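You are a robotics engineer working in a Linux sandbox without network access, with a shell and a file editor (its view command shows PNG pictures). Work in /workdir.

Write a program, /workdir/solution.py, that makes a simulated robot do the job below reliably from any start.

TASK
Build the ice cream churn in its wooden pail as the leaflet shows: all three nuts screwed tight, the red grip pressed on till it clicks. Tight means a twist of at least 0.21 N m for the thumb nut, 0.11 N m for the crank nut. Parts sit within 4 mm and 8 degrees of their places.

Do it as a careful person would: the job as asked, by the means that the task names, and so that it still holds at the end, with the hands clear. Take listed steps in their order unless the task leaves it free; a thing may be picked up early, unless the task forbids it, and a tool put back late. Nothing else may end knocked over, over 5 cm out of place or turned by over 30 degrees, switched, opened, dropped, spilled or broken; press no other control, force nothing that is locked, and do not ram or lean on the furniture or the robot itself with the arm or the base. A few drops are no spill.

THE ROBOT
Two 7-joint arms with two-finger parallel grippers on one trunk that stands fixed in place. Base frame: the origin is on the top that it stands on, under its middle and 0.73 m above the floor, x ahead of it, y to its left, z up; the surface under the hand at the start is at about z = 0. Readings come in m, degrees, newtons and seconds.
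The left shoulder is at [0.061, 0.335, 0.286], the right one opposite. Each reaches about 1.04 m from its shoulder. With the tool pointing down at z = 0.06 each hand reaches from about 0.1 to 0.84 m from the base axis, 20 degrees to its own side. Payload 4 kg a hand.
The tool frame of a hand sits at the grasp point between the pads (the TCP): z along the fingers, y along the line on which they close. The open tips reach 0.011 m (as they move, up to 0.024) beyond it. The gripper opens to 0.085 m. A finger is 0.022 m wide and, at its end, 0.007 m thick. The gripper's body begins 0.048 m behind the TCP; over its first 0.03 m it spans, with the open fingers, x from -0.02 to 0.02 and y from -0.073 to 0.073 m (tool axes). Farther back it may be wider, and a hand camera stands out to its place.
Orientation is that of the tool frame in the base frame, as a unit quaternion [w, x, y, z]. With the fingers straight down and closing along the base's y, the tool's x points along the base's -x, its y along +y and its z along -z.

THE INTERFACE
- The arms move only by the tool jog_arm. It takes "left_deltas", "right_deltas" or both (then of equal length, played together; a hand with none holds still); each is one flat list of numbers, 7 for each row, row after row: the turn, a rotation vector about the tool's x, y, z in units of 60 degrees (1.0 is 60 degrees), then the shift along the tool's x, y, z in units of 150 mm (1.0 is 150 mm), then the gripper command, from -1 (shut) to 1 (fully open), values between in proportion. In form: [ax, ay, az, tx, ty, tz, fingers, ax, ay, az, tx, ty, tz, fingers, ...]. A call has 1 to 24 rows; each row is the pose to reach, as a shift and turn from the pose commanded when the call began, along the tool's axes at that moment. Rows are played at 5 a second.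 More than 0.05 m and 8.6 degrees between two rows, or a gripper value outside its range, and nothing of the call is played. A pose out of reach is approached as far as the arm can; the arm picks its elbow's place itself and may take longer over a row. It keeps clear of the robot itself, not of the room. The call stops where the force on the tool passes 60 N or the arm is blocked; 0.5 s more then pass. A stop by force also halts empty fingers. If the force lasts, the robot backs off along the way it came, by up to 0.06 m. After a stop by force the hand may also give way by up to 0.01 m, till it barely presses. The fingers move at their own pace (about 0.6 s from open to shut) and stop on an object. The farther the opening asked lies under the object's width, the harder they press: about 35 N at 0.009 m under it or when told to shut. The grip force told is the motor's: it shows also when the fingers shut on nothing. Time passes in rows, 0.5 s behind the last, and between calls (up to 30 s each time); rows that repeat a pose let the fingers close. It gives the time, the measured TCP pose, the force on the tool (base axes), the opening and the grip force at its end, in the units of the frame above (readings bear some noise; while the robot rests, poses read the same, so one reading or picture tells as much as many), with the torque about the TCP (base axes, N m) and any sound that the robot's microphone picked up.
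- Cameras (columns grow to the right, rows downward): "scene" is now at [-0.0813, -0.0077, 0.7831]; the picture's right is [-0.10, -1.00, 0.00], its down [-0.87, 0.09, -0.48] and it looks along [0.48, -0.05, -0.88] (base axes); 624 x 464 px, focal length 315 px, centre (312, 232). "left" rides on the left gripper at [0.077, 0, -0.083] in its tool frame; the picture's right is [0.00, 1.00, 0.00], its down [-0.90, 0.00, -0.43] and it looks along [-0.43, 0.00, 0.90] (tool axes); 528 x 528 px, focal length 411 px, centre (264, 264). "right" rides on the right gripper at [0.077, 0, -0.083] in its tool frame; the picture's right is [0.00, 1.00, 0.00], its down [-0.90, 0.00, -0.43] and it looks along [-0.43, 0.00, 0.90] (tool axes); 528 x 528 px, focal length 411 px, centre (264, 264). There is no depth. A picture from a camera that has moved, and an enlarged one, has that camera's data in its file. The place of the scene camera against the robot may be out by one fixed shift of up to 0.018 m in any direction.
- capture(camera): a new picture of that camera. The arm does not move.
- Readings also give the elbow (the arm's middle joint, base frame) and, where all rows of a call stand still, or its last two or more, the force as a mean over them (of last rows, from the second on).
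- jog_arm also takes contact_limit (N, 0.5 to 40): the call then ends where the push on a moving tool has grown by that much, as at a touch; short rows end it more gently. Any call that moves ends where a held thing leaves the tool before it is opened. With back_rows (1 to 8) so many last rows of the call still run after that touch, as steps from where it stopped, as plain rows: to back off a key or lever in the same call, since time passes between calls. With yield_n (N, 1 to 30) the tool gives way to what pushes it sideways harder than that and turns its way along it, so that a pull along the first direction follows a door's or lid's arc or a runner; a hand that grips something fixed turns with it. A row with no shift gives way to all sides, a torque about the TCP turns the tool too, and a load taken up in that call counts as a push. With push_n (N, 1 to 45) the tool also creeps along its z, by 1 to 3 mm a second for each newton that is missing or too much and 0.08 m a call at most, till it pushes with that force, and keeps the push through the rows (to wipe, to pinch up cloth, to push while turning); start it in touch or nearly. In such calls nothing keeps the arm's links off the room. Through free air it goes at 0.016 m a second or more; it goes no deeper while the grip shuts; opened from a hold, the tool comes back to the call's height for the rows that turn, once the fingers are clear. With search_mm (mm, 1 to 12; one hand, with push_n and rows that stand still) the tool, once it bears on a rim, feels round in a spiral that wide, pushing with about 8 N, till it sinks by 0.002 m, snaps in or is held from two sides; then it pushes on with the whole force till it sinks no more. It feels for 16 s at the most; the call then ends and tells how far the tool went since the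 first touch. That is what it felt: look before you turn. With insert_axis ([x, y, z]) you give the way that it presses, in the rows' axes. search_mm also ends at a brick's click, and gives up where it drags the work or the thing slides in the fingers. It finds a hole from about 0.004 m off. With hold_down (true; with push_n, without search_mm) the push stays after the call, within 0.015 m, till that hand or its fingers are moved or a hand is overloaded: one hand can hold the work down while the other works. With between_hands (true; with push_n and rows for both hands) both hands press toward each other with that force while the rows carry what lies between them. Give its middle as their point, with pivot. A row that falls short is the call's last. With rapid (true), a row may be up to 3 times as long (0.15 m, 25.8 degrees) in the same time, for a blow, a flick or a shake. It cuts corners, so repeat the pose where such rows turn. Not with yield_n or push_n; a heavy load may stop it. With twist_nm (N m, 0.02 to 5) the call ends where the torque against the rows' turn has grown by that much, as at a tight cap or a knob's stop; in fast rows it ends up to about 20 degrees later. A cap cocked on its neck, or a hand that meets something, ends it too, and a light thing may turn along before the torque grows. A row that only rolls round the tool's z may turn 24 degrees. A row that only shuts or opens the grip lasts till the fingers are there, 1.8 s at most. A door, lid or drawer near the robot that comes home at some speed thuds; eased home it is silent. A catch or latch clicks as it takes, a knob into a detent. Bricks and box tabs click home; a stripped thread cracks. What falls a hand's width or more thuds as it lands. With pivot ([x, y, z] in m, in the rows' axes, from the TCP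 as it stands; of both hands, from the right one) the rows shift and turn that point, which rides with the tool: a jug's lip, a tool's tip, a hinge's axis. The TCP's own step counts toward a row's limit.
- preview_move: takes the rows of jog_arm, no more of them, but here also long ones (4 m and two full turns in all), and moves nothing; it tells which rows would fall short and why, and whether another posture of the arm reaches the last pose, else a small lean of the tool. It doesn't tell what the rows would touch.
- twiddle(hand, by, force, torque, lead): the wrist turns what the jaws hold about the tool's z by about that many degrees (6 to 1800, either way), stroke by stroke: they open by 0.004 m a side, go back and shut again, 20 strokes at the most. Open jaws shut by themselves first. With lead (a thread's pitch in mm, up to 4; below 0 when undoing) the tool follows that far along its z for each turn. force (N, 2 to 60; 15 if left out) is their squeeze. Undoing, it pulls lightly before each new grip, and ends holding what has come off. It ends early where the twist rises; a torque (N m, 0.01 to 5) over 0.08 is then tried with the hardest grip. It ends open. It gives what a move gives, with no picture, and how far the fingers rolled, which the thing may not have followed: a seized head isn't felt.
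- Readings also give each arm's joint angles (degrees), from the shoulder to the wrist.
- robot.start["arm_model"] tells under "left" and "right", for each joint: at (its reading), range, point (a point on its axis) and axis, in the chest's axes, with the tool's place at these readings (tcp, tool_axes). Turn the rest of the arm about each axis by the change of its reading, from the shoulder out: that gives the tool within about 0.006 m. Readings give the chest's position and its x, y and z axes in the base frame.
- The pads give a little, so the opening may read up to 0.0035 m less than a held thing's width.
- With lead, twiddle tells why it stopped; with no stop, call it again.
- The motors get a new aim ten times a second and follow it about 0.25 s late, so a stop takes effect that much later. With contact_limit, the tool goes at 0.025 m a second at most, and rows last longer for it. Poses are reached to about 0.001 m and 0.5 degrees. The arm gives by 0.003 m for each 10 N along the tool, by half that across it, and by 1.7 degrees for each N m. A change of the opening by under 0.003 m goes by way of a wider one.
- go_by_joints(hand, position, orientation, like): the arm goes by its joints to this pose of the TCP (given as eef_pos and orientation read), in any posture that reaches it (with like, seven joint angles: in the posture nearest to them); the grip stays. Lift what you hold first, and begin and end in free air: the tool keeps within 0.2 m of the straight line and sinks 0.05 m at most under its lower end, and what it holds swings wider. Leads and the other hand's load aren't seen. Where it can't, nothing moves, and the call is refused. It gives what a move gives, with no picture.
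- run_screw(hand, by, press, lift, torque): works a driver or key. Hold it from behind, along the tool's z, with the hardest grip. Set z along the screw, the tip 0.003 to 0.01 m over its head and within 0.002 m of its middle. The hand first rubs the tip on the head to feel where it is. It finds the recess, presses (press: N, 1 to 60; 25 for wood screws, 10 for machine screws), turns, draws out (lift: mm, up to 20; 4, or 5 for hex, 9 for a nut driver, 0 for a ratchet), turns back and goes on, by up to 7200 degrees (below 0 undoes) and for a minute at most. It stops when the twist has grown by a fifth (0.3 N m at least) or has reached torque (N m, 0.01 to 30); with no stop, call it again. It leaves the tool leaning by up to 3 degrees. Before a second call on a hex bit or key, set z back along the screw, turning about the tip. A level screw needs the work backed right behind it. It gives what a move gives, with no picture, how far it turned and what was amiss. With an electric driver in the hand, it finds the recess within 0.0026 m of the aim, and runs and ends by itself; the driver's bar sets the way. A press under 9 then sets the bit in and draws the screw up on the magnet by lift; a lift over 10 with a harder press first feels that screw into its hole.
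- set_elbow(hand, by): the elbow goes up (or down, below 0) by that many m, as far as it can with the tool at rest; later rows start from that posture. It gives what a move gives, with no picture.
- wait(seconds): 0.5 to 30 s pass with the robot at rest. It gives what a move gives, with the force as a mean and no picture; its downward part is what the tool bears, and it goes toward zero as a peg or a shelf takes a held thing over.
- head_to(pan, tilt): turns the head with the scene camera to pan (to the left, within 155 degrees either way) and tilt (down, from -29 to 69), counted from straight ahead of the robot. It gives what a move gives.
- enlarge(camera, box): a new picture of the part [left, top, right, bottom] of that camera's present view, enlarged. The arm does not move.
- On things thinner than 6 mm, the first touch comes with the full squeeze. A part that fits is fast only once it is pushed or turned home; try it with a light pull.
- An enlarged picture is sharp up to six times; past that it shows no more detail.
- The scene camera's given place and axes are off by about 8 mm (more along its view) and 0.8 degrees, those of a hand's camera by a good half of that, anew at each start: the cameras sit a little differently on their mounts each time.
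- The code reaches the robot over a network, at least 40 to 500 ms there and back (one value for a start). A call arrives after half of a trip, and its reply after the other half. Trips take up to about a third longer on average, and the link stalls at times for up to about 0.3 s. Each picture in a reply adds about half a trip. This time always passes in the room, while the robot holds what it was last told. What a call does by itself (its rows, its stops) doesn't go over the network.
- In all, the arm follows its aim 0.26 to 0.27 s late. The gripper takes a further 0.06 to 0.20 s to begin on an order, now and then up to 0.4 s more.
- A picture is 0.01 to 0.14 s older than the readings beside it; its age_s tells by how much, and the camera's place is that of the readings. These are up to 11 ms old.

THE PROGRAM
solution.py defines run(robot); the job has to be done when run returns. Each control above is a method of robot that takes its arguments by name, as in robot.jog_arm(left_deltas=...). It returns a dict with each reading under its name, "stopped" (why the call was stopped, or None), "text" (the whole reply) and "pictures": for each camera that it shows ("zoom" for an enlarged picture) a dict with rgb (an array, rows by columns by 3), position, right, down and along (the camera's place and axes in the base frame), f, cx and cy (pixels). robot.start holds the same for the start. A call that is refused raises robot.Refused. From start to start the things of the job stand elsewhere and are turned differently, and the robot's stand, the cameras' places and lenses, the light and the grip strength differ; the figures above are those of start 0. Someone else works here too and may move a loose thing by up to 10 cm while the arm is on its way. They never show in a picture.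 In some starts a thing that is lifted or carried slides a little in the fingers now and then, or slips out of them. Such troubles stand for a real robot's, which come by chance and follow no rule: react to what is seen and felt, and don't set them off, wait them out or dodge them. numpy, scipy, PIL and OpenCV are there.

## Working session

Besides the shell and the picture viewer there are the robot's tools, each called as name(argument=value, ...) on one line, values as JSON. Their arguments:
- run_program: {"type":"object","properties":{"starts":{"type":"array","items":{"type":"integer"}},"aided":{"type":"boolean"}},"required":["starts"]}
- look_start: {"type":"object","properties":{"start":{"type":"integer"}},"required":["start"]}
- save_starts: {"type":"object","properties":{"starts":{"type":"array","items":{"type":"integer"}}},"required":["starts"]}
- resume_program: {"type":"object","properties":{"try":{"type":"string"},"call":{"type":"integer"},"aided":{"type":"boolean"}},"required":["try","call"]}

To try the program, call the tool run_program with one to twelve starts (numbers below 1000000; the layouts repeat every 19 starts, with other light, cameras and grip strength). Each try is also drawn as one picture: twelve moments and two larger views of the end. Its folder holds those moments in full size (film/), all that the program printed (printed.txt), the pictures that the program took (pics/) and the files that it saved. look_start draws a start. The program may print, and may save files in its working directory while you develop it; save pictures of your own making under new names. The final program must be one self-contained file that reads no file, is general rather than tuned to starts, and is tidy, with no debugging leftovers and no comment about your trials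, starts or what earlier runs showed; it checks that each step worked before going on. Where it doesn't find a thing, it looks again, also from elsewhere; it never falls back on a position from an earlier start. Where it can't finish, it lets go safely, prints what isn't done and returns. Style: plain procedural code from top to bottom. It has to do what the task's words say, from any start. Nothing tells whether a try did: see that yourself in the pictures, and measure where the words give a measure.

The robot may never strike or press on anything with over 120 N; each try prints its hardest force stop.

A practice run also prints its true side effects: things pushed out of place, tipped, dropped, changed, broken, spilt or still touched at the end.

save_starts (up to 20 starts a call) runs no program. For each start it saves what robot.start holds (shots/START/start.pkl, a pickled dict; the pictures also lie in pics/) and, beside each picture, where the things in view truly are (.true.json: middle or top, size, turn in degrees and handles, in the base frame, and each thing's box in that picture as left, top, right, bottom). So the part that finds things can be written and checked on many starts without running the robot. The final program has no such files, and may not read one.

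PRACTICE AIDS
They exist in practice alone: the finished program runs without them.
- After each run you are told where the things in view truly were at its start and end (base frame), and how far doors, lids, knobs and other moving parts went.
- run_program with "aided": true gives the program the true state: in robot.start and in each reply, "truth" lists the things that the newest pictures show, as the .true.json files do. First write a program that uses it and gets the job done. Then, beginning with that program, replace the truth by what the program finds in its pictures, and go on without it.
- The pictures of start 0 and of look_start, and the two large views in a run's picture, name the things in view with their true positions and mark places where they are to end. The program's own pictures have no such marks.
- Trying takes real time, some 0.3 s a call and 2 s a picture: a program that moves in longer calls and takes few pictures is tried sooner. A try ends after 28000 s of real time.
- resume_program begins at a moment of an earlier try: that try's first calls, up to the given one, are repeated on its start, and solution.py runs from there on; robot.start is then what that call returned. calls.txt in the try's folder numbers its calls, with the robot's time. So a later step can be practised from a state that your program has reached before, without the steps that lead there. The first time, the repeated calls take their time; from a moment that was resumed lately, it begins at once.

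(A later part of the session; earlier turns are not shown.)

```bash
cd /workdir; cat src/e_robot.py src/f_move.py
```

```text
# ---------------------------------------------------------------- the robot

HANDS = ("right", "left")
FULL_GAP = 0.0854
POINTING_DOWN = pose(pitch=180)
CAMERA_MOUNT = pose((0.0771, 0, -0.0836), pitch=-25.5) @ pose(yaw=90)
TRUNK = [drum(0, 0, 104, 0, 90), box(-18, 0, 190, 54, 85, 127)]
POLE = np.array([[-0.244 * (z - 0.09), 0, z, 0.02 if z < 0.72 else 0.11] for z in np.arange(0.1, 0.85, 0.03)])

rig = {}
world = {}


class Trouble(Exception):
    """A step did not work; the caller may look again and repeat it."""


def call(name, **arguments):
    try:
        reply = getattr(rig["robot"], name)(**arguments)
    except rig["robot"].Refused as refusal:
        say("   refused", name, arguments.get("hand"), np.round(arguments.get("like", [])), [reading(h, "joint angles").round() for h in HANDS], str(refusal)[:80])  #DBG
        raise Trouble(f"{name} was refused: {refusal}")
    if "left_eef_pos" in reply:
        rig["now"] = reply
    world["clicked"] |= "snap" in reply["text"]
    trace(name, arguments, reply)  #DBG
    return reply


def reading(hand, name):
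    return np.array(rig["now"][hand + "_" + name], float)


def read_pose(hand):
    w, x, y, z = reading(hand, "orientation")
    T = pose(reading(hand, "eef_pos"))
    T[:3, :3] = Rotation.from_quat([x, y, z, w]).as_matrix()
    return T


def tool(hand):
    """The tool's pose, as the hand's camera last bore it out."""
    return read_pose(hand) @ rig["trim"][hand]


def gap_of(hand):
    return float(reading(hand, "finger_gap"))


def blend(A, B, share):
    """The pose that share of the way from A to B."""
    spin = Rotation.from_matrix(A[:3, :3].T @ B[:3, :3]).as_rotvec()
    return shifted(A @ twist(np.r_[0, 0, 0, spin * share]), (B - A)[:3, 3] * share)


def aim_of(hand):
    """The pose that the arm is told to hold. Each move ends a little off it, so one reading counts in part."""
    told, seen = rig["aim"][hand], tool(hand)
    if told is None or apart(told, seen) > 0.002 or turn_between(told, seen) > 1:
        return seen
    return blend(told, seen, 0.4)


def jog(hand, targets, gap=None, step=0.045, turn=8.0, rest=0, **options):
    """Moves the tool in straight lines through the poses; gap is the opening asked of the fingers."""
    if gap is not None:
        rig["gap"][hand] = gap
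    fingers = float(np.clip(2 * rig["gap"][hand] / FULL_GAP - 1, -1, 1))
    origin = last = aim_of(hand)
    way = []
    for target in targets:
        count = max(1, int(np.ceil(apart(last, target) / step)), int(np.ceil(turn_between(last, target) / turn)))
        way += [blend(last, target, k / count) for k in range(1, count + 1)]
        last = target
    way += [last] * rest
    while True:
        rows = [inverse(origin) @ T for T in way[:24]]
        flat = [float(v) for T in rows for v in
                (*Rotation.from_matrix(T[:3, :3]).as_rotvec(degrees=True) / 60, *T[:3, 3] / 0.15, fingers)]
        reply = call("jog_arm", **{hand + "_deltas": np.round(flat, 6).tolist()}, **options)
        if len(way) <= 24 or reply["stopped"]:
            break
        origin, way = way[23], way[24:]
    if targets:
        rig["aim"][hand] = None if reply["stopped"] or {"push_n", "yield_n"} & set(options) else last
    return reply


def set_fingers(hand, gap):
    return jog(hand, [], gap, rest=1)


def learn_arms(start):
    chest = np.array(start["chest position"])
    rig["arm"] = {}
    for hand in HANDS:
        model = start["arm_model"][hand]
        points = np.array(model["point"]) + chest
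        shoulder = np.r_[points[0, :2], points[1, 2]]
        rig["arm"][hand] = dict(shoulder=shoulder, sense=np.sign(model["axis"][0][2]), limits=np.array(model["range"]),
                                lengths=norm(np.diff([points[1], points[3], points[5], model["tcp"] + chest], axis=0)))


def about(axis, angle):
    c, s = np.cos(np.radians(angle)), np.sin(np.radians(angle))
    return np.array([[c, -s, 0], [s, c, 0], [0, 0, 1]] if axis == "z" else [[c, 0, s], [0, 1, 0], [-s, 0, c]])


def zyz_angles(R):
    """The turns about z, y and z that make up R, with the last kept within a quarter turn."""
    last = wrap(np.degrees(np.arctan2(R[2, 1], -R[2, 0])), 180) if np.hypot(R[2, 0], R[2, 1]) > 1e-6 else 0.0
    R = R @ about("z", -last)
    return np.degrees(np.arctan2(-R[0, 1], R[1, 1])), np.degrees(np.arctan2(-R[2, 0], R[2, 2])), last


def forward(hand, q):
    """The tool's pose and the places of shoulder, elbow and wrist at these joint angles."""
    arm = rig["arm"][hand]
    k = arm["sense"]
    R, joints = about("z", k * q[0]), [arm["shoulder"]]
    for length, bend, roll in zip(arm["lengths"], q[1::2], q[2::2]):
        R = R @ about("y", bend) @ about("z", -k * roll)
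        joints.append(joints[-1] + length * R[:, 2])
    T = np.eye(4)
    T[:3, :3], T[:3, 3] = R @ about("z", 180), joints[3]
    return T, np.array(joints[:3])


def joints_for(hand, T, swivel=0.0):
    """Joint angles that reach T with the elbow up, swung out by swivel; None if there are none."""
    arm = rig["arm"][hand]
    upper, fore, wrist_to_tcp = arm["lengths"]
    line = T[:3, 3] - wrist_to_tcp * T[:3, 2] - arm["shoulder"]
    span = norm(line)
    if not upper - fore < span < upper + fore:
        return None
    bend = np.degrees(np.arccos((span ** 2 - upper ** 2 - fore ** 2) / (2 * upper * fore)))
    lift = np.degrees(np.arccos((span ** 2 + upper ** 2 - fore ** 2) / (2 * upper * span)))
    R = (about("z", bearing(line)) @ about("y", np.degrees(np.arccos(line[2] / span))) @ about("z", swivel)
         @ about("y", -lift))
    a1, a2, a3 = zyz_angles(R)
    a7, a6, a5 = zyz_angles(((R @ about("y", bend)).T @ T[:3, :3] @ about("z", 180)).T)
    k = arm["sense"]
    return np.array([k * a1, a2, -k * a3, bend, k * a5, -a6, k * a7])


def joint_room(hand, q):
    """How many degrees the tightest joint is from the end of its travel."""
    limits = rig["arm"][hand]["limits"] + np.array([[0, 0]] * 3 + [[10, 2.5]] + [[0, 0]] * 3)
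    return float(min((q - limits[:, 0]).min(), (limits[:, 1] - q).min()))


def arm_balls(hand, q):
    """Balls (x, y, z, radius) that cover the upper arm, the forearm and the wrist."""
    T, (shoulder, elbow, wrist) = forward(hand, q)
    links = ((shoulder, elbow, 9, 0.06), (elbow, wrist, 8, 0.052), (wrist, T[:3, 3] - 0.24 * T[:3, 2], 2, 0.045))
    return np.vstack([np.c_[np.linspace(a, b, n), np.full(n, r)] for a, b, n, r in links])


def column_of(hand):
    x, y, z = rig["arm"][hand]["shoulder"] * 1000
    return [drum(x, y, 98, 0, z), drum(x, y, 120, z - 55, z + 50)]


def fixed_robot():
    return TRUNK + column_of("left") + column_of("right")


def other(hand):
    return HANDS[1 - HANDS.index(hand)]


# ---------------------------------------------------------------- pictures


def camera_pose(picture):
    u, _, vt = np.linalg.svd(np.c_[picture["right"], picture["down"], picture["along"]])
    T = pose(picture["position"])
    T[:3, :3] = u @ vt
    return T


def take(camera, window=None):
    """A new picture, or an enlarged part of one, with its camera's true pose."""
    if window is None:
        picture = call("capture", camera=camera)["pictures"][camera]
    else:
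        picture = call("enlarge", camera=camera, box=[int(v) for v in window])["pictures"]["zoom"]
    given = camera_pose(picture)
    view = dict(camera=camera, rgb=np.asarray(picture["rgb"], np.uint8), given=given, pose=given @ rig["mount"][camera],
                f=picture["f"], centre=np.array([picture["cx"], picture["cy"]]) - 0.5, cache={}, fingers=[],
                zoom=picture["f"] / rig["lens"][camera]["f"])
    if camera in HANDS:
        view["tool"] = given @ inverse(CAMERA_MOUNT)
        view["fingers"] = [(hand_solids(gap_of(camera))[:9], view["tool"])]
        rig["trim"][camera] = inverse(read_pose(camera)) @ view["tool"]
        if rig["held"][camera]:
            rig["held"][camera]["T"] = view["tool"] @ rig["held"][camera]["in_hand"]
    keep_view(view)  #DBG
    return view


def eye_of(hand, T, gap=None):
    """The view, without a picture, that the hand's camera has with the tool at T; with a gap, past the fingers."""
    fingers = [] if gap is None else [(hand_solids(gap)[:9], T)]
    return dict(rig["lens"][hand], pose=T @ CAMERA_MOUNT @ rig["mount"][hand], fingers=fingers)


def take_close(hand, points):
    """A picture of the hand's camera, enlarged as far as it keeps these points in."""
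    eye = eye_of(hand, tool(hand))
    pixels = project(eye, points)[0]
    full = eye["rgb"].shape[0]
    low, high = np.clip(pixels.min(0) - 6, 0, full), np.clip(pixels.max(0) + 6, 0, full)
    size = int(max((high - low).max(), full / 4))
    if size > 0.85 * full:
        return take(hand)
    corner = np.clip((low + high - size) // 2, 0, full - size)
    return take(hand, [*corner, *(corner + size)])


def connect(robot):
    start = robot.start
    rig.clear()
    rig.update(robot=robot, now=start, gap={}, aim=dict.fromkeys(HANDS), trim={}, mount={}, lens={}, held={},
               grey={}, dice=np.random.default_rng(0))
    world.update(things=[], views=[], clicked=False)
    for camera, picture in start["pictures"].items():
        rig["lens"][camera] = dict(f=picture["f"], centre=np.array([picture["cx"], picture["cy"]]) - 0.5,
                                   rgb=np.asarray(picture["rgb"]))
        rig["mount"][camera] = np.eye(4)
    for hand in HANDS:
        rig["gap"][hand], rig["trim"][hand], rig["held"][hand] = FULL_GAP, np.eye(4), None
    learn_arms(start)


# ---------------------------------------------------------------- keeping clear of things


def skin_of(solids, spacing=0.004):
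    """Points along all edges of the solids, with further rings up the round ones."""
    whole = [dict(s, show="tbsh" if s.get("bore") else "tbs") for s in solids if s["z1"] > s["z0"]]
    rings = [dict(s, z1=z, show="t") for s in whole if s["kind"] == "drum" for z in np.arange(s["z0"], s["z1"], 0.012)[1:]]
    return edges_of(whole + rings, np.array([9.0, 0, 0]), spacing)[0]


def new_thing(kind, T, state="loose", solids=None):
    skin = skin_of(solids, 0.1) if solids else skin_of(SHAPES[kind])
    solids = solids or SHAPES[kind]
    middle = (skin.min(0) + skin.max(0)) / 2
    return dict(kind=kind, T=T, state=state, on=None, solids=solids, skin=skin, middle=middle,
                size=norm(skin - middle).max())


def set_pose(thing, T):
    """Gives the thing a new pose, and takes along all that sits on it."""
    for rider in world["things"]:
        if rider["on"] is thing:
            set_pose(rider, T @ inverse(thing["T"]) @ rider["T"])
    thing["T"] = T


def things(kind=None, state=None):
    return [t for t in world["things"] if kind in (None, t["kind"]) and state in (None, t["state"])]


def middle_of(thing):
    return apply(thing["T"], thing["middle"])


def standing(*but):
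    """All things that stand in a known place, but for those named."""
    return [t for t in world["things"] if t["state"] not in ("held", "lost") and not any(t is b for b in but)]


def hand_shape(gap):
    key = round(gap, 3)
    if key not in rig.setdefault("shapes", {}):
        solids = hand_solids(key)
        rig["shapes"][key] = solids, np.vstack([skin_of(solids[:4], 0.005), skin_of(solids[4:], 0.014)])
    return rig["shapes"][key]


def room_of(solids, skin, T, others, limit):
    """How far a shape at T stays from the other things, up to limit."""
    points = apply(T, skin)
    low, high = points.min(0) - limit, points.max(0) + limit
    room, near = limit, [np.zeros((0, 3))]
    for thing in others:
        middle = middle_of(thing)
        if norm(np.clip(middle, low, high) - middle) < thing["size"]:
            close = points[norm(points - middle) < thing["size"] + limit]
            if len(close):
                room = min(room, distance_to(thing["solids"], apply(inverse(thing["T"]), close)).min())
                near.append(apply(thing["T"], thing["skin"]))
    near = np.vstack(near)
    near = near[((near > low) & (near < high)).all(1)]
    return min(room, distance_to(solids, apply(inverse(T), near)).min()) if len(near) else room


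def hand_room(T, gap, others, limit=0.02):
    solids, skin = hand_shape(gap)
    return min(room_of(solids, skin, T, others, limit), apply(T, skin)[:, 2].min() + 0.004)


def balls_of(hand, q):
    """Balls (x, y, z, radius) that cover the arm with its hand."""
    grip = apply(forward(hand, q)[0], [(0, 0, -0.02), (0.02, 0, -0.09), (0.02, 0, -0.16)])
    return np.vstack([arm_balls(hand, q), np.c_[grip, (0.06, 0.085, 0.075)]])


def between(a, b):
    return (norm(a[:, None, :3] - b[:, :3]) - a[:, 3:] - b[:, 3]).min()


def arm_room(hand, q, gap):
    """How far the arm and its hand stay from the robot's fixed parts and each other, and the arm from all things."""
    balls, T = arm_balls(hand, q), forward(hand, q)[0]
    skin = apply(T, hand_shape(gap)[1][::3])
    skin = np.c_[skin, np.zeros(len(skin))]
    whole = np.vstack([balls, skin])
    rooms = [between(whole, POLE), between(skin, balls[:7]), distance_to(column_of(hand), skin).min(),
             (distance_to(TRUNK + column_of(other(hand)), whole) - whole[:, 3]).min(), balls[2:, 2].min() - 0.06]
    rooms += [(distance_to(t["solids"], apply(inverse(t["T"]), balls[2:, :3])) - balls[2:, 3]).min()
              for t in standing() if t["size"] > 0.06]
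    return min(rooms)


def posture_for(hand, poses, gap):
    """The easiest swivel of the elbow with which the arm takes all these poses, and its cost; or None."""
    for swivel in (0, -25, 25, -50, 50):
        qs = [joints_for(hand, T, swivel) for T in poses]
        if any(q is None for q in qs):
            return None
        slack = min(joint_room(hand, q) for q in qs)
        if slack > 4 and np.ptp(qs, axis=0)[:6].max() < 90 and np.ptp(qs, axis=0)[6] < 200:
            room = min(arm_room(hand, q, gap) for q in qs)
            if room > 0.012:
                return swivel, abs(swivel) / 20 + max(0, 20 - slack) / 6 + max(0, 0.05 - room) * 60
    return None


# ---------------------------------------------------------------- going from place to place

FOLDED = (0.19, 0.44)


def rooms_at(hand, q):
    """The tool's place at these joint angles, and how far arm, hand and load then stay from all else."""
    held, others, T = rig["held"][hand], standing(), forward(hand, q)[0]
    gap, far_arm = max(gap_of(hand), rig["gap"][hand]), balls_of(other(hand), reading(other(hand), "joint angles"))
    rooms = [arm_room(hand, q, gap) + 0.008, hand_room(T, gap, others), between(balls_of(hand, q), far_arm) + 0.008]
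    if held:
        at = T @ held["in_hand"]
        load = apply(at, held["skin"][::3])
        rooms += [room_of(held["solids"], held["skin"], at, others, 0.02), load[:, 2].min(),
                  distance_to(fixed_robot(), load).min()]
    return T[:3, 3], np.array(rooms)


def sweep_is_clear(hand, a, b, ends):
    """Whether all stays clear while the joints run evenly from a to b. Near a tight end less room will do."""
    count = 2 + int(np.abs(b - a)[:6].max() / 2.5 + abs(b - a)[6] / 10)
    for k in sorted(range(1, count + 1), key=lambda k: -(k & -k)):
        place, rooms = rooms_at(hand, a + (b - a) * k / count)
        least = np.min([tight - 0.002 + 0.1 * norm(place - end) for end, tight in ends], axis=0)
        if (rooms < np.minimum(least, 0.015)).any():
            return False
    return True


def folded_pose(hand, direction, radius=FOLDED[0], height=FOLDED[1], roll=0.0):
    x, y, _ = rig["arm"][hand]["shoulder"]
    T = pose((x, y, height), direction) @ pose((radius, 0, 0))
    return T @ pose(yaw=180 + roll) @ POINTING_DOWN


def ways_off(hand, q):
    """Postures that lead away from q: straight up, then drawn in, then at random with growing strides."""
    T, dice = forward(hand, q)[0], rig["dice"]
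    for height in (0.06, 0.14, 0.24):
        yield joints_for(hand, raised(T, height))
    for radius in (0.3, FOLDED[0]):
        yield joints_for(hand, folded_pose(hand, bearing(T[:3, 3] - rig["arm"][hand]["shoulder"]), radius))
    for stride in np.linspace(0.2, 1, 150):
        spread = stride * np.array([0.15, 0.15, 0.08, 0.4, 0.4, 1.0])
        yield joints_for(hand, raised(shifted(twist(np.r_[0, 0, 0, dice.normal(0, spread[3:])]) @ shifted(T, -T[:3, 3]),
                                              T[:3, 3] + dice.normal(0, spread[:3])), 0.15 * stride))


def route_to(hand, T, swivel=0, patience=5):
    """Joint angles to pass through on a clear way to T, found by growing a tree of postures from each end."""
    here, goal = reading(hand, "joint angles"), joints_for(hand, T, swivel)
    if goal is None:
        return None
    ends, trees = [rooms_at(hand, here), rooms_at(hand, goal)], ([[here]], [[goal]])
    if sweep_is_clear(hand, here, goal, ends):
        return [here, goal]

    def join(tree, q):
        nearest = sorted(tree, key=lambda way: np.abs(way[-1] - q)[:6].max() + 20 * len(way))[:4]
        return next((way for way in nearest if sweep_is_clear(hand, way[-1], q, ends)), None)

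    for pair in itertools.islice(zip(ways_off(hand, here), ways_off(hand, goal)), patience):
        for side, q in enumerate(pair):
            branch = q is not None and joint_room(hand, q) > 4 and join(trees[side], q)
            if branch:
                trees[side].append(branch + [q])
                rest = join(trees[1 - side], q)
                if rest:
                    return (branch + [q] + rest[::-1])[::1 - 2 * side]
    return None


def turn_joints(hand, a, b, splits=3):
    """Runs the joints from a to b, in halves where that is far or the robot will not take it at once."""
    T = forward(hand, b)[0]
    x, y, z, w = Rotation.from_matrix(T[:3, :3]).as_quat()
    if np.abs(b - a)[:6].max() < 75:
        try:
            reply = call("go_by_joints", hand=hand, position=T[:3, 3].tolist(), orientation=[w, x, y, z], like=b.tolist())
        except Trouble:
            if not splits:
                raise
            splits -= 1
        else:
            rig["aim"][hand] = T
            if np.abs(reading(hand, "joint angles") - b).max() > 8: say("leg", hand, b.round(), reading(hand, "joint angles").round())  #DBG
            if reply["stopped"]:
                raise Trouble(f"the {hand} arm was stopped on its way: {reply['stopped']}")
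            return
    turn_joints(hand, a, (a + b) / 2, splits)
    turn_joints(hand, (a + b) / 2, b, splits)


def travel(hand, T, swivel=0):
    """Takes the hand through free air to T and leaves the arm in its usual posture."""
    stops = route_to(hand, T, swivel, 150)
    if stops is None:
        raise Trouble(f"no clear way for the {hand} hand")
    for a, b in zip(stops, stops[1:]):
        turn_joints(hand, a, b)
```

```bash
cd /workdir; cat src/g_search.py
```

```text
# ---------------------------------------------------------------- finding things in pictures
# Colours are (hue, its tolerance, least and most saturation, least and most brightness) against the table's grey.

CELL = 0.0015
WOOD, GREEN, BRASS = (29, 8, 0.25, 1, 0.85, 9), (137, 11, 0.15, 1, 0.25, 9), (58, 22, 0.12, 1, 0.55, 9)
COLOURS = {
    "pail": (29, 8, 0.25, 1, 0.3, 9), "holder": WOOD, "rack": WOOD, "bridge": GREEN, "crank": GREEN, "thumb nut": BRASS, "bush": BRASS,
    "slat": (21, 7, 0.45, 1, 0.3, 9), "pack": (215, 14, 0.25, 1, 0.25, 9), "mould": (93, 14, 0.3, 1, 0.2, 9),
    "grip": (0, 12, 0.3, 1, 0.25, 9), "crank nut": (0, 180, 0, 0.3, 0, 0.68), "can": (0, 180, 0, 0.16, 0.25, 9),
    "lid": (0, 180, 0, 0.16, 1, 9), "dasher": (0, 180, 0, 0.16, 0.8, 9), "table": (0, 180, 0, 0.1, 0.35, 9),
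    "cap": (0, 180, 0, 0.25, 1.1, 9)}
SYMMETRY = {"pail": 180, "pack": 180, "dasher": 180, "holder": 180, "slat": 180, "bridge": 180, "rack": 180, "crank": 360}
PARTS = {"pail": 1, "pack": 6, "can": 1, "dasher": 1, "slat": 2, "lid": 1, "bridge": 1, "thumb nut": 2, "bush": 1,
         "crank": 1, "crank nut": 1, "grip": 1}
HOLDER_SLOTS = (pose((0, -0.02, 0.008)), pose((0, 0.02, 0.008)))
COUNTS = dict(PARTS, holder=1, rack=1, mould=6)
NEIGHBOURS = ("rack", "mould")
SLOTS_IN = {"slat": ("holder", "dasher"), "bush": ("bridge",)}


def learn_grey(views, places):
    """Takes the usual colour at these places on the table as the camera's grey."""
    seen = [sample(view["rgb"], project(view, places[unhidden(view, places, ())])[0]) for view in views]
    rig["grey"][views[0]["camera"]] = np.median(np.vstack(seen), axis=0)


def colour_mask(view, kind):
    if "hsv" not in view["cache"]:
        balanced = cv2.GaussianBlur(view["rgb"].astype(np.float32), (0, 0), 0.6) / rig["grey"][view["camera"]]
        view["cache"]["hsv"] = cv2.cvtColor(balanced.astype(np.float32), cv2.COLOR_RGB2HSV)
    h, s, v = cv2.split(view["cache"]["hsv"])
    hue, tolerance, s0, s1, v0, v1 = COLOURS[kind]
    mask = (np.abs(wrap(h - hue)) <= tolerance) & (s >= s0) & (s <= s1) & (v >= v0) & (v <= v1)
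    if COLOURS[kind] is BRASS:
        mask |= (view["rgb"][..., :2] > 240).all(-1) & (v > 1.15)
    return mask.astype(np.float32)


def open_mask(view, others=()):
    """1 where the picture shows the room; 0 at its border, on the fingers and on these things."""
    mask = np.pad(np.ones(np.array(view["rgb"].shape[:2]) - 8, np.float32), 4)
    for solids, T, margin in [(*finger, 12) for finger in view["fingers"]] + [(t["solids"], t["T"], 2) for t in others]:
        for solid in solids:
            pixels, depth = project(view, apply(T, corners_of(solid)))
            if (depth > 0.01).any():
                outline = cv2.convexHull(np.clip(pixels[depth > 0.01], -2e4, 2e4).astype(np.int32))
                cv2.polylines(cv2.fillConvexPoly(mask, outline, 0), [outline], True, 0, margin)
    return mask


def laid_flat(views, area, height, layer_of):
    """The mean over the views of a layer made from each, as if all they show lay at this height."""
    low, high = area
    size = tuple(np.ceil((high - low) / CELL).astype(int))
    total, count = 0.0, np.full(size[::-1] + (1,), 1e-3, np.float32)
    for view in views:
        K = np.array([[view["f"], 0, view["centre"][0]], [0, view["f"], view["centre"][1]], [0, 0, 1]])
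        H = K @ inverse(view["pose"])[:3] @ [[CELL, 0, low[0]], [0, CELL, low[1]], [0, 0, height], [0, 0, 1]]

        def flat(image):
            return cv2.warpPerspective(image, H, size, flags=cv2.WARP_INVERSE_MAP | cv2.INTER_LINEAR)

        weight = flat(view["open"])[..., None]
        total = total + weight * layer_of(view, flat, (view["pose"][2, 3] - height) / view["f"])
        count += weight
    return total / count


def edge_layer(view, flat, pixel_size):
    """The direction of the edges as a doubled angle, near length 1 where they are clear."""
    image = flat(smooth(view, 0.6 * CELL / pixel_size)[0])
    gx, gy = cv2.Sobel(image, -1, 1, 0, scale=1 / 8), cv2.Sobel(image, -1, 0, 1, scale=1 / 8)
    xx, yy, xy = (cv2.transform(product, np.ones((1, 3))) for product in (gx * gx, gy * gy, gx * gy))
    return np.dstack([yy - xx, -2 * xy]) / (xx + yy + 0.025 ** 2)[..., None]


@functools.cache
def inner_points(kind):
    """Points well inside the shape."""
    skin = skin_of(SHAPES[kind], 0.02)
    points = np.random.default_rng(0).uniform(skin.min(0), skin.max(0), (20000, 3))
    return points[distance_to(SHAPES[kind], points) < -0.0012][:300]


def candidates(kind, rest, views, area, cache, count):
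    """The poses at which the colour and the edges seen from above fit the kind best."""
    solids, low = SHAPES[kind], area[0]
    inner = apply(rest, inner_points(kind))
    level = np.median(inner[:, 2])
    inner = inner[np.argsort(np.abs(inner[:, 2] - level))[:40], :2]
    colour = laid_flat(views, area, level, lambda view, flat, _: flat(colour_mask(view, kind))[..., None])[..., 0]
    eye = apply(inverse(rest), 9 * UP)
    points, tangents = edges_of(solids, eye, 0.002)
    keep = ~hidden_by(solids, points + 0.0005 * eye / 9, eye, 0.0002)
    points, tangents = apply(rest, points), tangents @ rest[:3, :3].T
    keep &= np.abs(tangents[:, 2]) < 0.5
    points, tangents = (a[keep][::1 + keep.sum() // 90] for a in (points, tangents))
    heights = np.round(points[:, 2] / 0.004) * 0.004
    period = SYMMETRY.get(kind, 1) if tilt_of(rest) % 179 < 1 else 360
    yaws = np.arange(0, period, np.clip(np.degrees(0.004 / norm(points[:, :2]).max()), 2.5, 10))
    turns = [about("z", yaw)[:2, :2] for yaw in yaws]
    ring = np.vstack([inner @ R.T for R in turns] + [-inner]) / CELL
    kernel = np.histogram2d(ring[:, 1], ring[:, 0], 181, [[-90.5, 90.5]] * 2)[0].astype(np.float32)
    likely = cv2.filter2D(colour, -1, kernel / kernel.sum(), borderType=cv2.BORDER_CONSTANT)[::2, ::2]
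    cells = np.argwhere(likely > max(0.45 * likely.max(), 0.03))[:, ::-1] * 2
    if not len(cells):
        return []

    places = cells @ (1, colour.shape[1])

    def summed(layer, offsets, weights):
        flat, steps = layer.reshape(colour.size, -1), np.round(offsets / CELL).astype(int) @ (1, colour.shape[1])
        return sum(flat.take(places + step, axis=0, mode="clip") @ weight for step, weight in zip(steps, np.float32(weights)))

    scores = np.zeros((len(yaws), len(cells)), np.float32)
    for height in np.unique(heights):
        if height not in cache:
            cache[height] = np.float16(cv2.GaussianBlur(laid_flat(views, area, height, edge_layer), (0, 0), 0.8))
        layer = np.float32(cache[height])
        for k, R in enumerate(turns):
            along = tangents[heights == height, :2] @ R.T
            doubled = np.c_[along[:, 0] ** 2 - along[:, 1] ** 2, 2 * along[:, 0] * along[:, 1]]
            scores[k] += summed(layer, points[heights == height, :2] @ R.T, doubled / len(points))
    for k, R in enumerate(turns):
        scores[k] *= summed(colour, inner @ R.T, np.full((len(inner), 1), 1 / len(inner)))
    best, found = scores.max(0), []
    while len(found) < count and best.max() > 0.03:
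        k = best.argmax()
        found.append((best[k], pose((*(low + cells[k] * CELL), 0), yaws[scores[:, k].argmax()]) @ rest))
        best[norm(cells - cells[k]) * CELL < 0.02] = 0
    return found


def colour_share(kind, points, views, blockers):
    """The share of the points that have the kind's colour, and in how many views a point is seen."""
    shares = []
    for view in views:
        seen = points[unhidden(view, points, blockers)]
        shares += list(sample(colour_mask(view, kind), project(view, seen)[0])) if len(seen) else []
    return (float(np.mean(shares)) if shares else 0.0), len(shares) / len(points)


def edges_agree(view, T, points, tangents, reach):
    """From 0 to 1 for each edge point: whether the picture has a clear edge there that runs the same way."""
    pixels, normals, size = edge_normals(view, T, points, tangents)
    span = max(reach / np.median(size), 1.5)
    offset, strength = find_edges(view, pixels, normals, span)
    image, at = smooth(view, max(span / 6, 0.4 * view["zoom"], 0.7))[0], pixels + offset[:, None] * normals
    across, along = (norm(sample(image, at + way) - sample(image, at - way)) for way in (normals, normals[:, ::-1] * (1, -1)))
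    return np.minimum(strength / CLEAR_EDGE, 1) * np.exp(-2 * (offset / span) ** 2) * (along < 0.25 * across)


def best_turn(kind, solids, views, T, blockers, reach, trust=0.0):
    """T turned about its own z to where the pictures have the edges and the colour of these solids of the kind.

    Another turn than T's own has to do better by the share trust.
    """
    yaws, scores = np.arange(0, SYMMETRY[kind], 3), []
    inner = inner_points(kind)[distance_to(solids, inner_points(kind)) < 0]
    for yaw in yaws:
        turned, hits = T @ pose(yaw=yaw), [np.zeros(20)]
        for view in views:
            points, tangents = visible_edges(view, solids, turned, blockers, reach)
            hits += [edges_agree(view, turned, points, tangents, reach)] if len(points) else []
        colour = 1 if kind == "dasher" else colour_share(kind, apply(turned, inner), views, blockers)[0]
        scores.append(np.concatenate(hits).mean() * (0.1 + colour) * (1 + trust * (yaw == 0)))
    TEST['turns'] = np.c_[yaws, scores]  #DBG
    return T @ pose(yaw=yaws[np.argmax(scores)])


def agreement(kind, T, views, blockers):
    """How closely the edges in the views follow those of the kind at T: about 0.6 or more if they are its own."""
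    seen = [(view, *visible_edges(view, SHAPES[kind], T, blockers, 0.003)) for view in views]
    return np.concatenate([[0]] + [edges_agree(view, T, *edges, 0.0015) for view, *edges in seen if len(edges[0])]).mean()


def overlaps(kind, T, others):
    body, others = apply(T, inner_points(kind)), [t for t in others if t["kind"] not in SLOTS_IN.get(kind, ())]
    return any((distance_to(t["solids"], apply(inverse(t["T"]), body)) < 0).mean() > 0.15 for t in others)


def fit_level(thing, views, T, reaches, spacing=0.002):
    """Fits the thing's place and yaw, starting from T. Returns the pose and its support."""
    spins = thing["kind"] in SYMMETRY or tilt_of(T) % 175 > 5
    free = (2 * reaches[0], 2 * reaches[0], 0, 0, 0, spins * 2 * reaches[0] / thing["size"])
    return fit(views, thing["solids"], T, free, reaches, blockers_but(thing), spacing, pose(apply(T, thing["middle"])))


def fit_freely(thing, views, T, reaches, spacing=0.002):
    free = (2 * reaches[0],) * 3 + (2 * reaches[0] / thing["size"],) * 3
    return fit(views, thing["solids"], T, free, reaches, blockers_but(thing), spacing, pose(apply(T, thing["middle"])))


def area_round(views, centre, radius):
    """The square to search; it also marks in each view what the known things leave open."""
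    for view in views:
        view["open"] = open_mask(view, [t for t in standing() if t["kind"] != "wall"])
    return np.array([centre[:2] - radius, centre[:2] + radius])


def upright_ones(kind, views, area, cache):
    """The poses, each with a merit, in which the views show a thing of this kind upright on the work table."""
    blockers, found = blockers_but(), []
    for _, T in candidates(kind, np.eye(4), views, area, cache, COUNTS[kind] + 2):
        if overlaps(kind, T, standing()):
            continue
        if kind == "pail":
            T = fit(views, PAIL[:3], T, (0.02, 0.02, 0, 0, 0, 0), (0.005, 0.003), blockers, 0.005)[0]
            T = best_turn(kind, PAIL[3:], views, T, blockers + [(PAIL[:1], T)], 0.004)
        T, support = fit_level(new_thing(kind, T), views, T, (0.005, 0.003, 0.002), 0.003)
        colour, seen = colour_share(kind, apply(T, inner_points(kind)[:80]), views, blockers)
        with_it = blockers + [(SHAPES[kind], T)]
        if kind == "holder":
            colour = max(colour_share("slat", apply(T @ slot, inner_points("slat")[:40]), views, with_it)[0]
                         for slot in HOLDER_SLOTS)
        around = lattice(T[:3, 3], 0.05 + norm(inner_points(kind)[:, :2]).max(), 0.02, 0)
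        table = colour_share("table", around, views, with_it)[0]
        TEST.setdefault('props', []).append((kind, T, _, support, colour, seen, table))  #DBG
        agree = agreement(kind, T, views, blockers)
        least = (0.62, 0.2, 0.3, 0.4) if kind in NEIGHBOURS else (0.77, 0.6 if kind == "lid" else 0.33, 0.9, 0.5)
        if (np.array([support, agree, seen, colour]) > least).all() and table > 0.5:
            found.append((support + agree + table / 2, kind, T))
    return found


def find(kinds, views, centre, radius):
    """Adds to the known things those of these kinds that the views show upright near the centre."""
    area, cache = area_round(views, centre, radius), {}
    found = [entry for kind in kinds if len(things(kind)) < COUNTS[kind]
             for entry in upright_ones(kind, views, area, cache)]
    for _, kind, T in sorted(found, key=lambda entry: -entry[0]):
        if len(things(kind)) < COUNTS[kind] and not overlaps(kind, T, standing()):
            world["things"].append(new_thing(kind, T, "loose" if kind in PARTS else "fixed"))


def find_all(views, centre, radius):
    small = ("holder", "crank", "thumb nut", "bush", "crank nut", "grip")
    for kinds in (("pail", "can", "lid", "bridge"), ("pack", "dasher", "holder") + NEIGHBOURS, small):
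        find(kinds, views, centre, radius)
    for holder in things("holder") if not things("slat") else ():
        world["things"] += [dict(new_thing("slat", holder["T"] @ slot), on=holder) for slot in HOLDER_SLOTS]


# ---------------------------------------------------------------- finding a part that lies anyhow


@functools.cache
def rests_of(kind):
    """The poses in which the kind lies still on a table, the upright one first."""
    faces = ConvexHull(np.vstack([corners_of(s) for s in SHAPES[kind]])).equations
    middle, rests = inner_points(kind).mean(0) * (kind == "crank", 0, 1), {}
    for down, height in [(-UP, middle[2])] + sorted(zip(faces[:, :3], -faces @ np.r_[middle, 1]), key=lambda f: f[1]):
        foot, (x, y, z) = middle + height * down, down
        side = down if kind == "crank" else (x * x, x * y, z) if kind in SYMMETRY else (z,)
        if (faces @ np.r_[foot, 1]).max() < 1e-5:
            spin = pose(yaw=bearing(down) if abs(z) < 0.999 else 0)
            rest = pose(pitch=np.degrees(np.arccos(np.clip(-z, -1, 1)))) @ inverse(spin) @ pose(-foot)
            rests.setdefault(tuple(np.round(np.array(side) * 5) + 0.0), rest if kind in SYMMETRY else rest @ spin)
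    return list(rests.values())


def colour_volume(kind, views, low, high, step):
    """For a grid of places: above 0 where the views show the kind's colour and no known thing accounts for it."""
    alike = [t for t in standing() if COLOURS.get(t["kind"]) == COLOURS[kind]]
    masks = [colour_mask(view, kind) for view in views]
    pictures = [mask * open_mask(view, alike) - 2 * (1 - mask) * open_mask(view) for view, mask in zip(views, masks)]
    blockers = [(t["solids"], t["T"]) for t in standing()
                if norm(np.clip(middle_of(t), low, high) - middle_of(t)) < t["size"] + 0.1]
    grid = np.stack(np.meshgrid(*(np.arange(a, b, step) for a, b in zip(low, high)), indexing="ij"), -1)
    volume = []
    for places in np.array_split(grid.reshape(-1, 3), 1 + grid.size // 400000):
        shown = [project(view, places) for view in views]
        votes = np.array([sample(picture, pixels) * in_frame(view, pixels) * (depth > 0.02)
                          for view, picture, (pixels, depth) in zip(views, pictures, shown)])
        likely = (votes > 0.5).any(0)
        seen = np.array([unhidden(view, places[likely], blockers) for view in views])
        volume.append(np.full(len(places), -1.0))
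        volume[-1][likely] = np.maximum((votes[:, likely] * seen).sum(0) / (seen.sum(0) + 1), -1)
    return np.concatenate(volume).reshape(grid.shape[:3])


def poses_by_colour(part, views, centre, radius):
    """Various poses in which the part fills the largest patch of its colour that the views agree on."""
    kind, size, dice = part["kind"], part["size"], rig["dice"]
    low, step = np.r_[centre[:2] - radius, 0.002], 0.006
    volume = colour_volume(kind, views, low, np.r_[centre[:2] + radius, 0.25], step)
    volume = gaussian_filter(np.maximum(volume - 0.55, 0), size / 3 / step, mode="constant")
    if volume.max() <= 0:
        return []
    spot = low + step * np.array(np.unravel_index(volume.argmax(), volume.shape))
    low, step = np.maximum(spot - 1.5 * size - 0.01, (-9, -9, 0)), size / 16
    volume = colour_volume(kind, views, low, spot + 1.5 * size + 0.01, step)
    volume = gaussian_filter(np.pad(volume, 1, constant_values=-1), 0.7)
    inner, count = inner_points(kind)[:70] - part["middle"], 1200
    turns, middles, scores = Rotation.random(count, 0), np.tile(spot, (count, 1)), np.full(count, -9.0)
    for stride in np.geomspace(0.5, 0.04, 50):
        new_turns = Rotation.from_rotvec(dice.normal(0, 0.6 * stride, (count, 3))) * turns
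        new_middles = middles + dice.normal(0, 0.4 * stride * size, (count, 3))
        cells = (inner @ new_turns.as_matrix().transpose(0, 2, 1) + new_middles[:, None] - low) / step + 1.5
        new_scores = volume[tuple(np.clip(cells.astype(int), 0, np.array(volume.shape) - 1).T)].mean(0)
        better = new_scores > scores
        turns = Rotation.from_quat(np.where(better[:, None], new_turns.as_quat(), turns.as_quat()))
        middles[better], scores[better] = new_middles[better], new_scores[better]
    poses, marks = [], []
    for k in np.argsort(-scores)[:400]:
        T = twist(np.r_[middles[k], turns[k].as_rotvec()]) @ pose(-part["middle"])
        mark = np.r_[middles[k] / size, T[:3, 2], np.outer(T[:3, 0], T[:3, 0]).ravel() * (kind in SYMMETRY)]
        if len(poses) < 14 and all(norm(mark - old) > 0.3 for old in marks):
            poses.append(T)
            marks.append(mark)
    return poses


def judged(part, views, T, fitting):
    """Fits the part from the pose T. Returns a score up to 1, lower where nothing shows the part, and the pose."""
    kind = part["kind"]
    T, support = fitting(part, views, T, (0.006, 0.003, 0.002, 0.0012), max(0.002, part["size"] / 20))
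    if apply(T, part["skin"])[:, 2].min() < -0.003 or overlaps(kind, T, standing()):
        return 0.0, T
    colour, seen = colour_share(kind, apply(T, inner_points(kind)[:80]), views, blockers_but())
    support = 0.65 * support + 0.5 * min(agreement(kind, T, views, blockers_but()), 0.7)
    score = support * min(1, 0.15 + 1.5 * colour) * min(1, 0.4 + seen) - 0.05 * (fitting is fit_freely)
    if kind == "pack":
        cap = colour_share("cap", apply(T, lattice((0, 0), 0.004, 0.004, 0.093)), views, blockers_but())
        score -= 0.2 * (1 - cap[0]) * min(1, cap[1]) + 0.2 * (tilt_of(T) > 135)
    TEST.setdefault('props', []).append((round(score, 2), fitting.__name__, show(T), round(support, 2), round(colour, 2), round(seen, 2)))  #DBG
    return score, T


def best_pose(kind, views, centre, radius, places, hints=()):
    """The pose that best suits the views: on the table, in or over one of the places, or wherever its colour is.

    Returns a score up to 1 and the pose.
    """
    part, dice = new_thing(kind, np.eye(4)), rig["dice"]
    area, cache = area_round(views, centre, radius), {}
    places = [T for T in places if norm(T[:2, 3] - centre[:2]) < radius + part["size"]]
    level = [T for rest in rests_of(kind) for _, T in candidates(kind, rest, views, area, cache, 2)] + places
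    found = [judged(part, views, T, fit_level) for T in level] + [(0.0, None)]
    if max(score for score, _ in found) > 0.9:
        return max(found, key=lambda entry: entry[0])

    def jiggled(T, size):
        middle = pose(part["middle"])
        return T @ middle @ twist(dice.normal(0, (size,) * 3 + (min(size / part["size"], 0.2),) * 3)) @ inverse(middle)

    free = [jiggled(raised(T, height), 0.004) for T in places for height in np.linspace(0, SEATS[kind].first, 24 // len(places))]
    free += poses_by_colour(part, views, centre, radius) if COLOURS[kind][1] < 180 or kind == "crank nut" else []
    found += [judged(part, views, T, fit_freely) for T in free + list(hints)]
    for k in range(36):
        found.sort(key=lambda entry: -entry[0])
        score, T = found[k % 3 * (len(found) > 3)]
        if 0.3 < score < 0.88:
            flip = pose(part["middle"], roll=180 * (k < 3)) @ pose(-part["middle"])
            found.append(judged(part, views, jiggled(T @ flip, 0.004), fit_freely))
    return max(found, key=lambda entry: entry[0])
```

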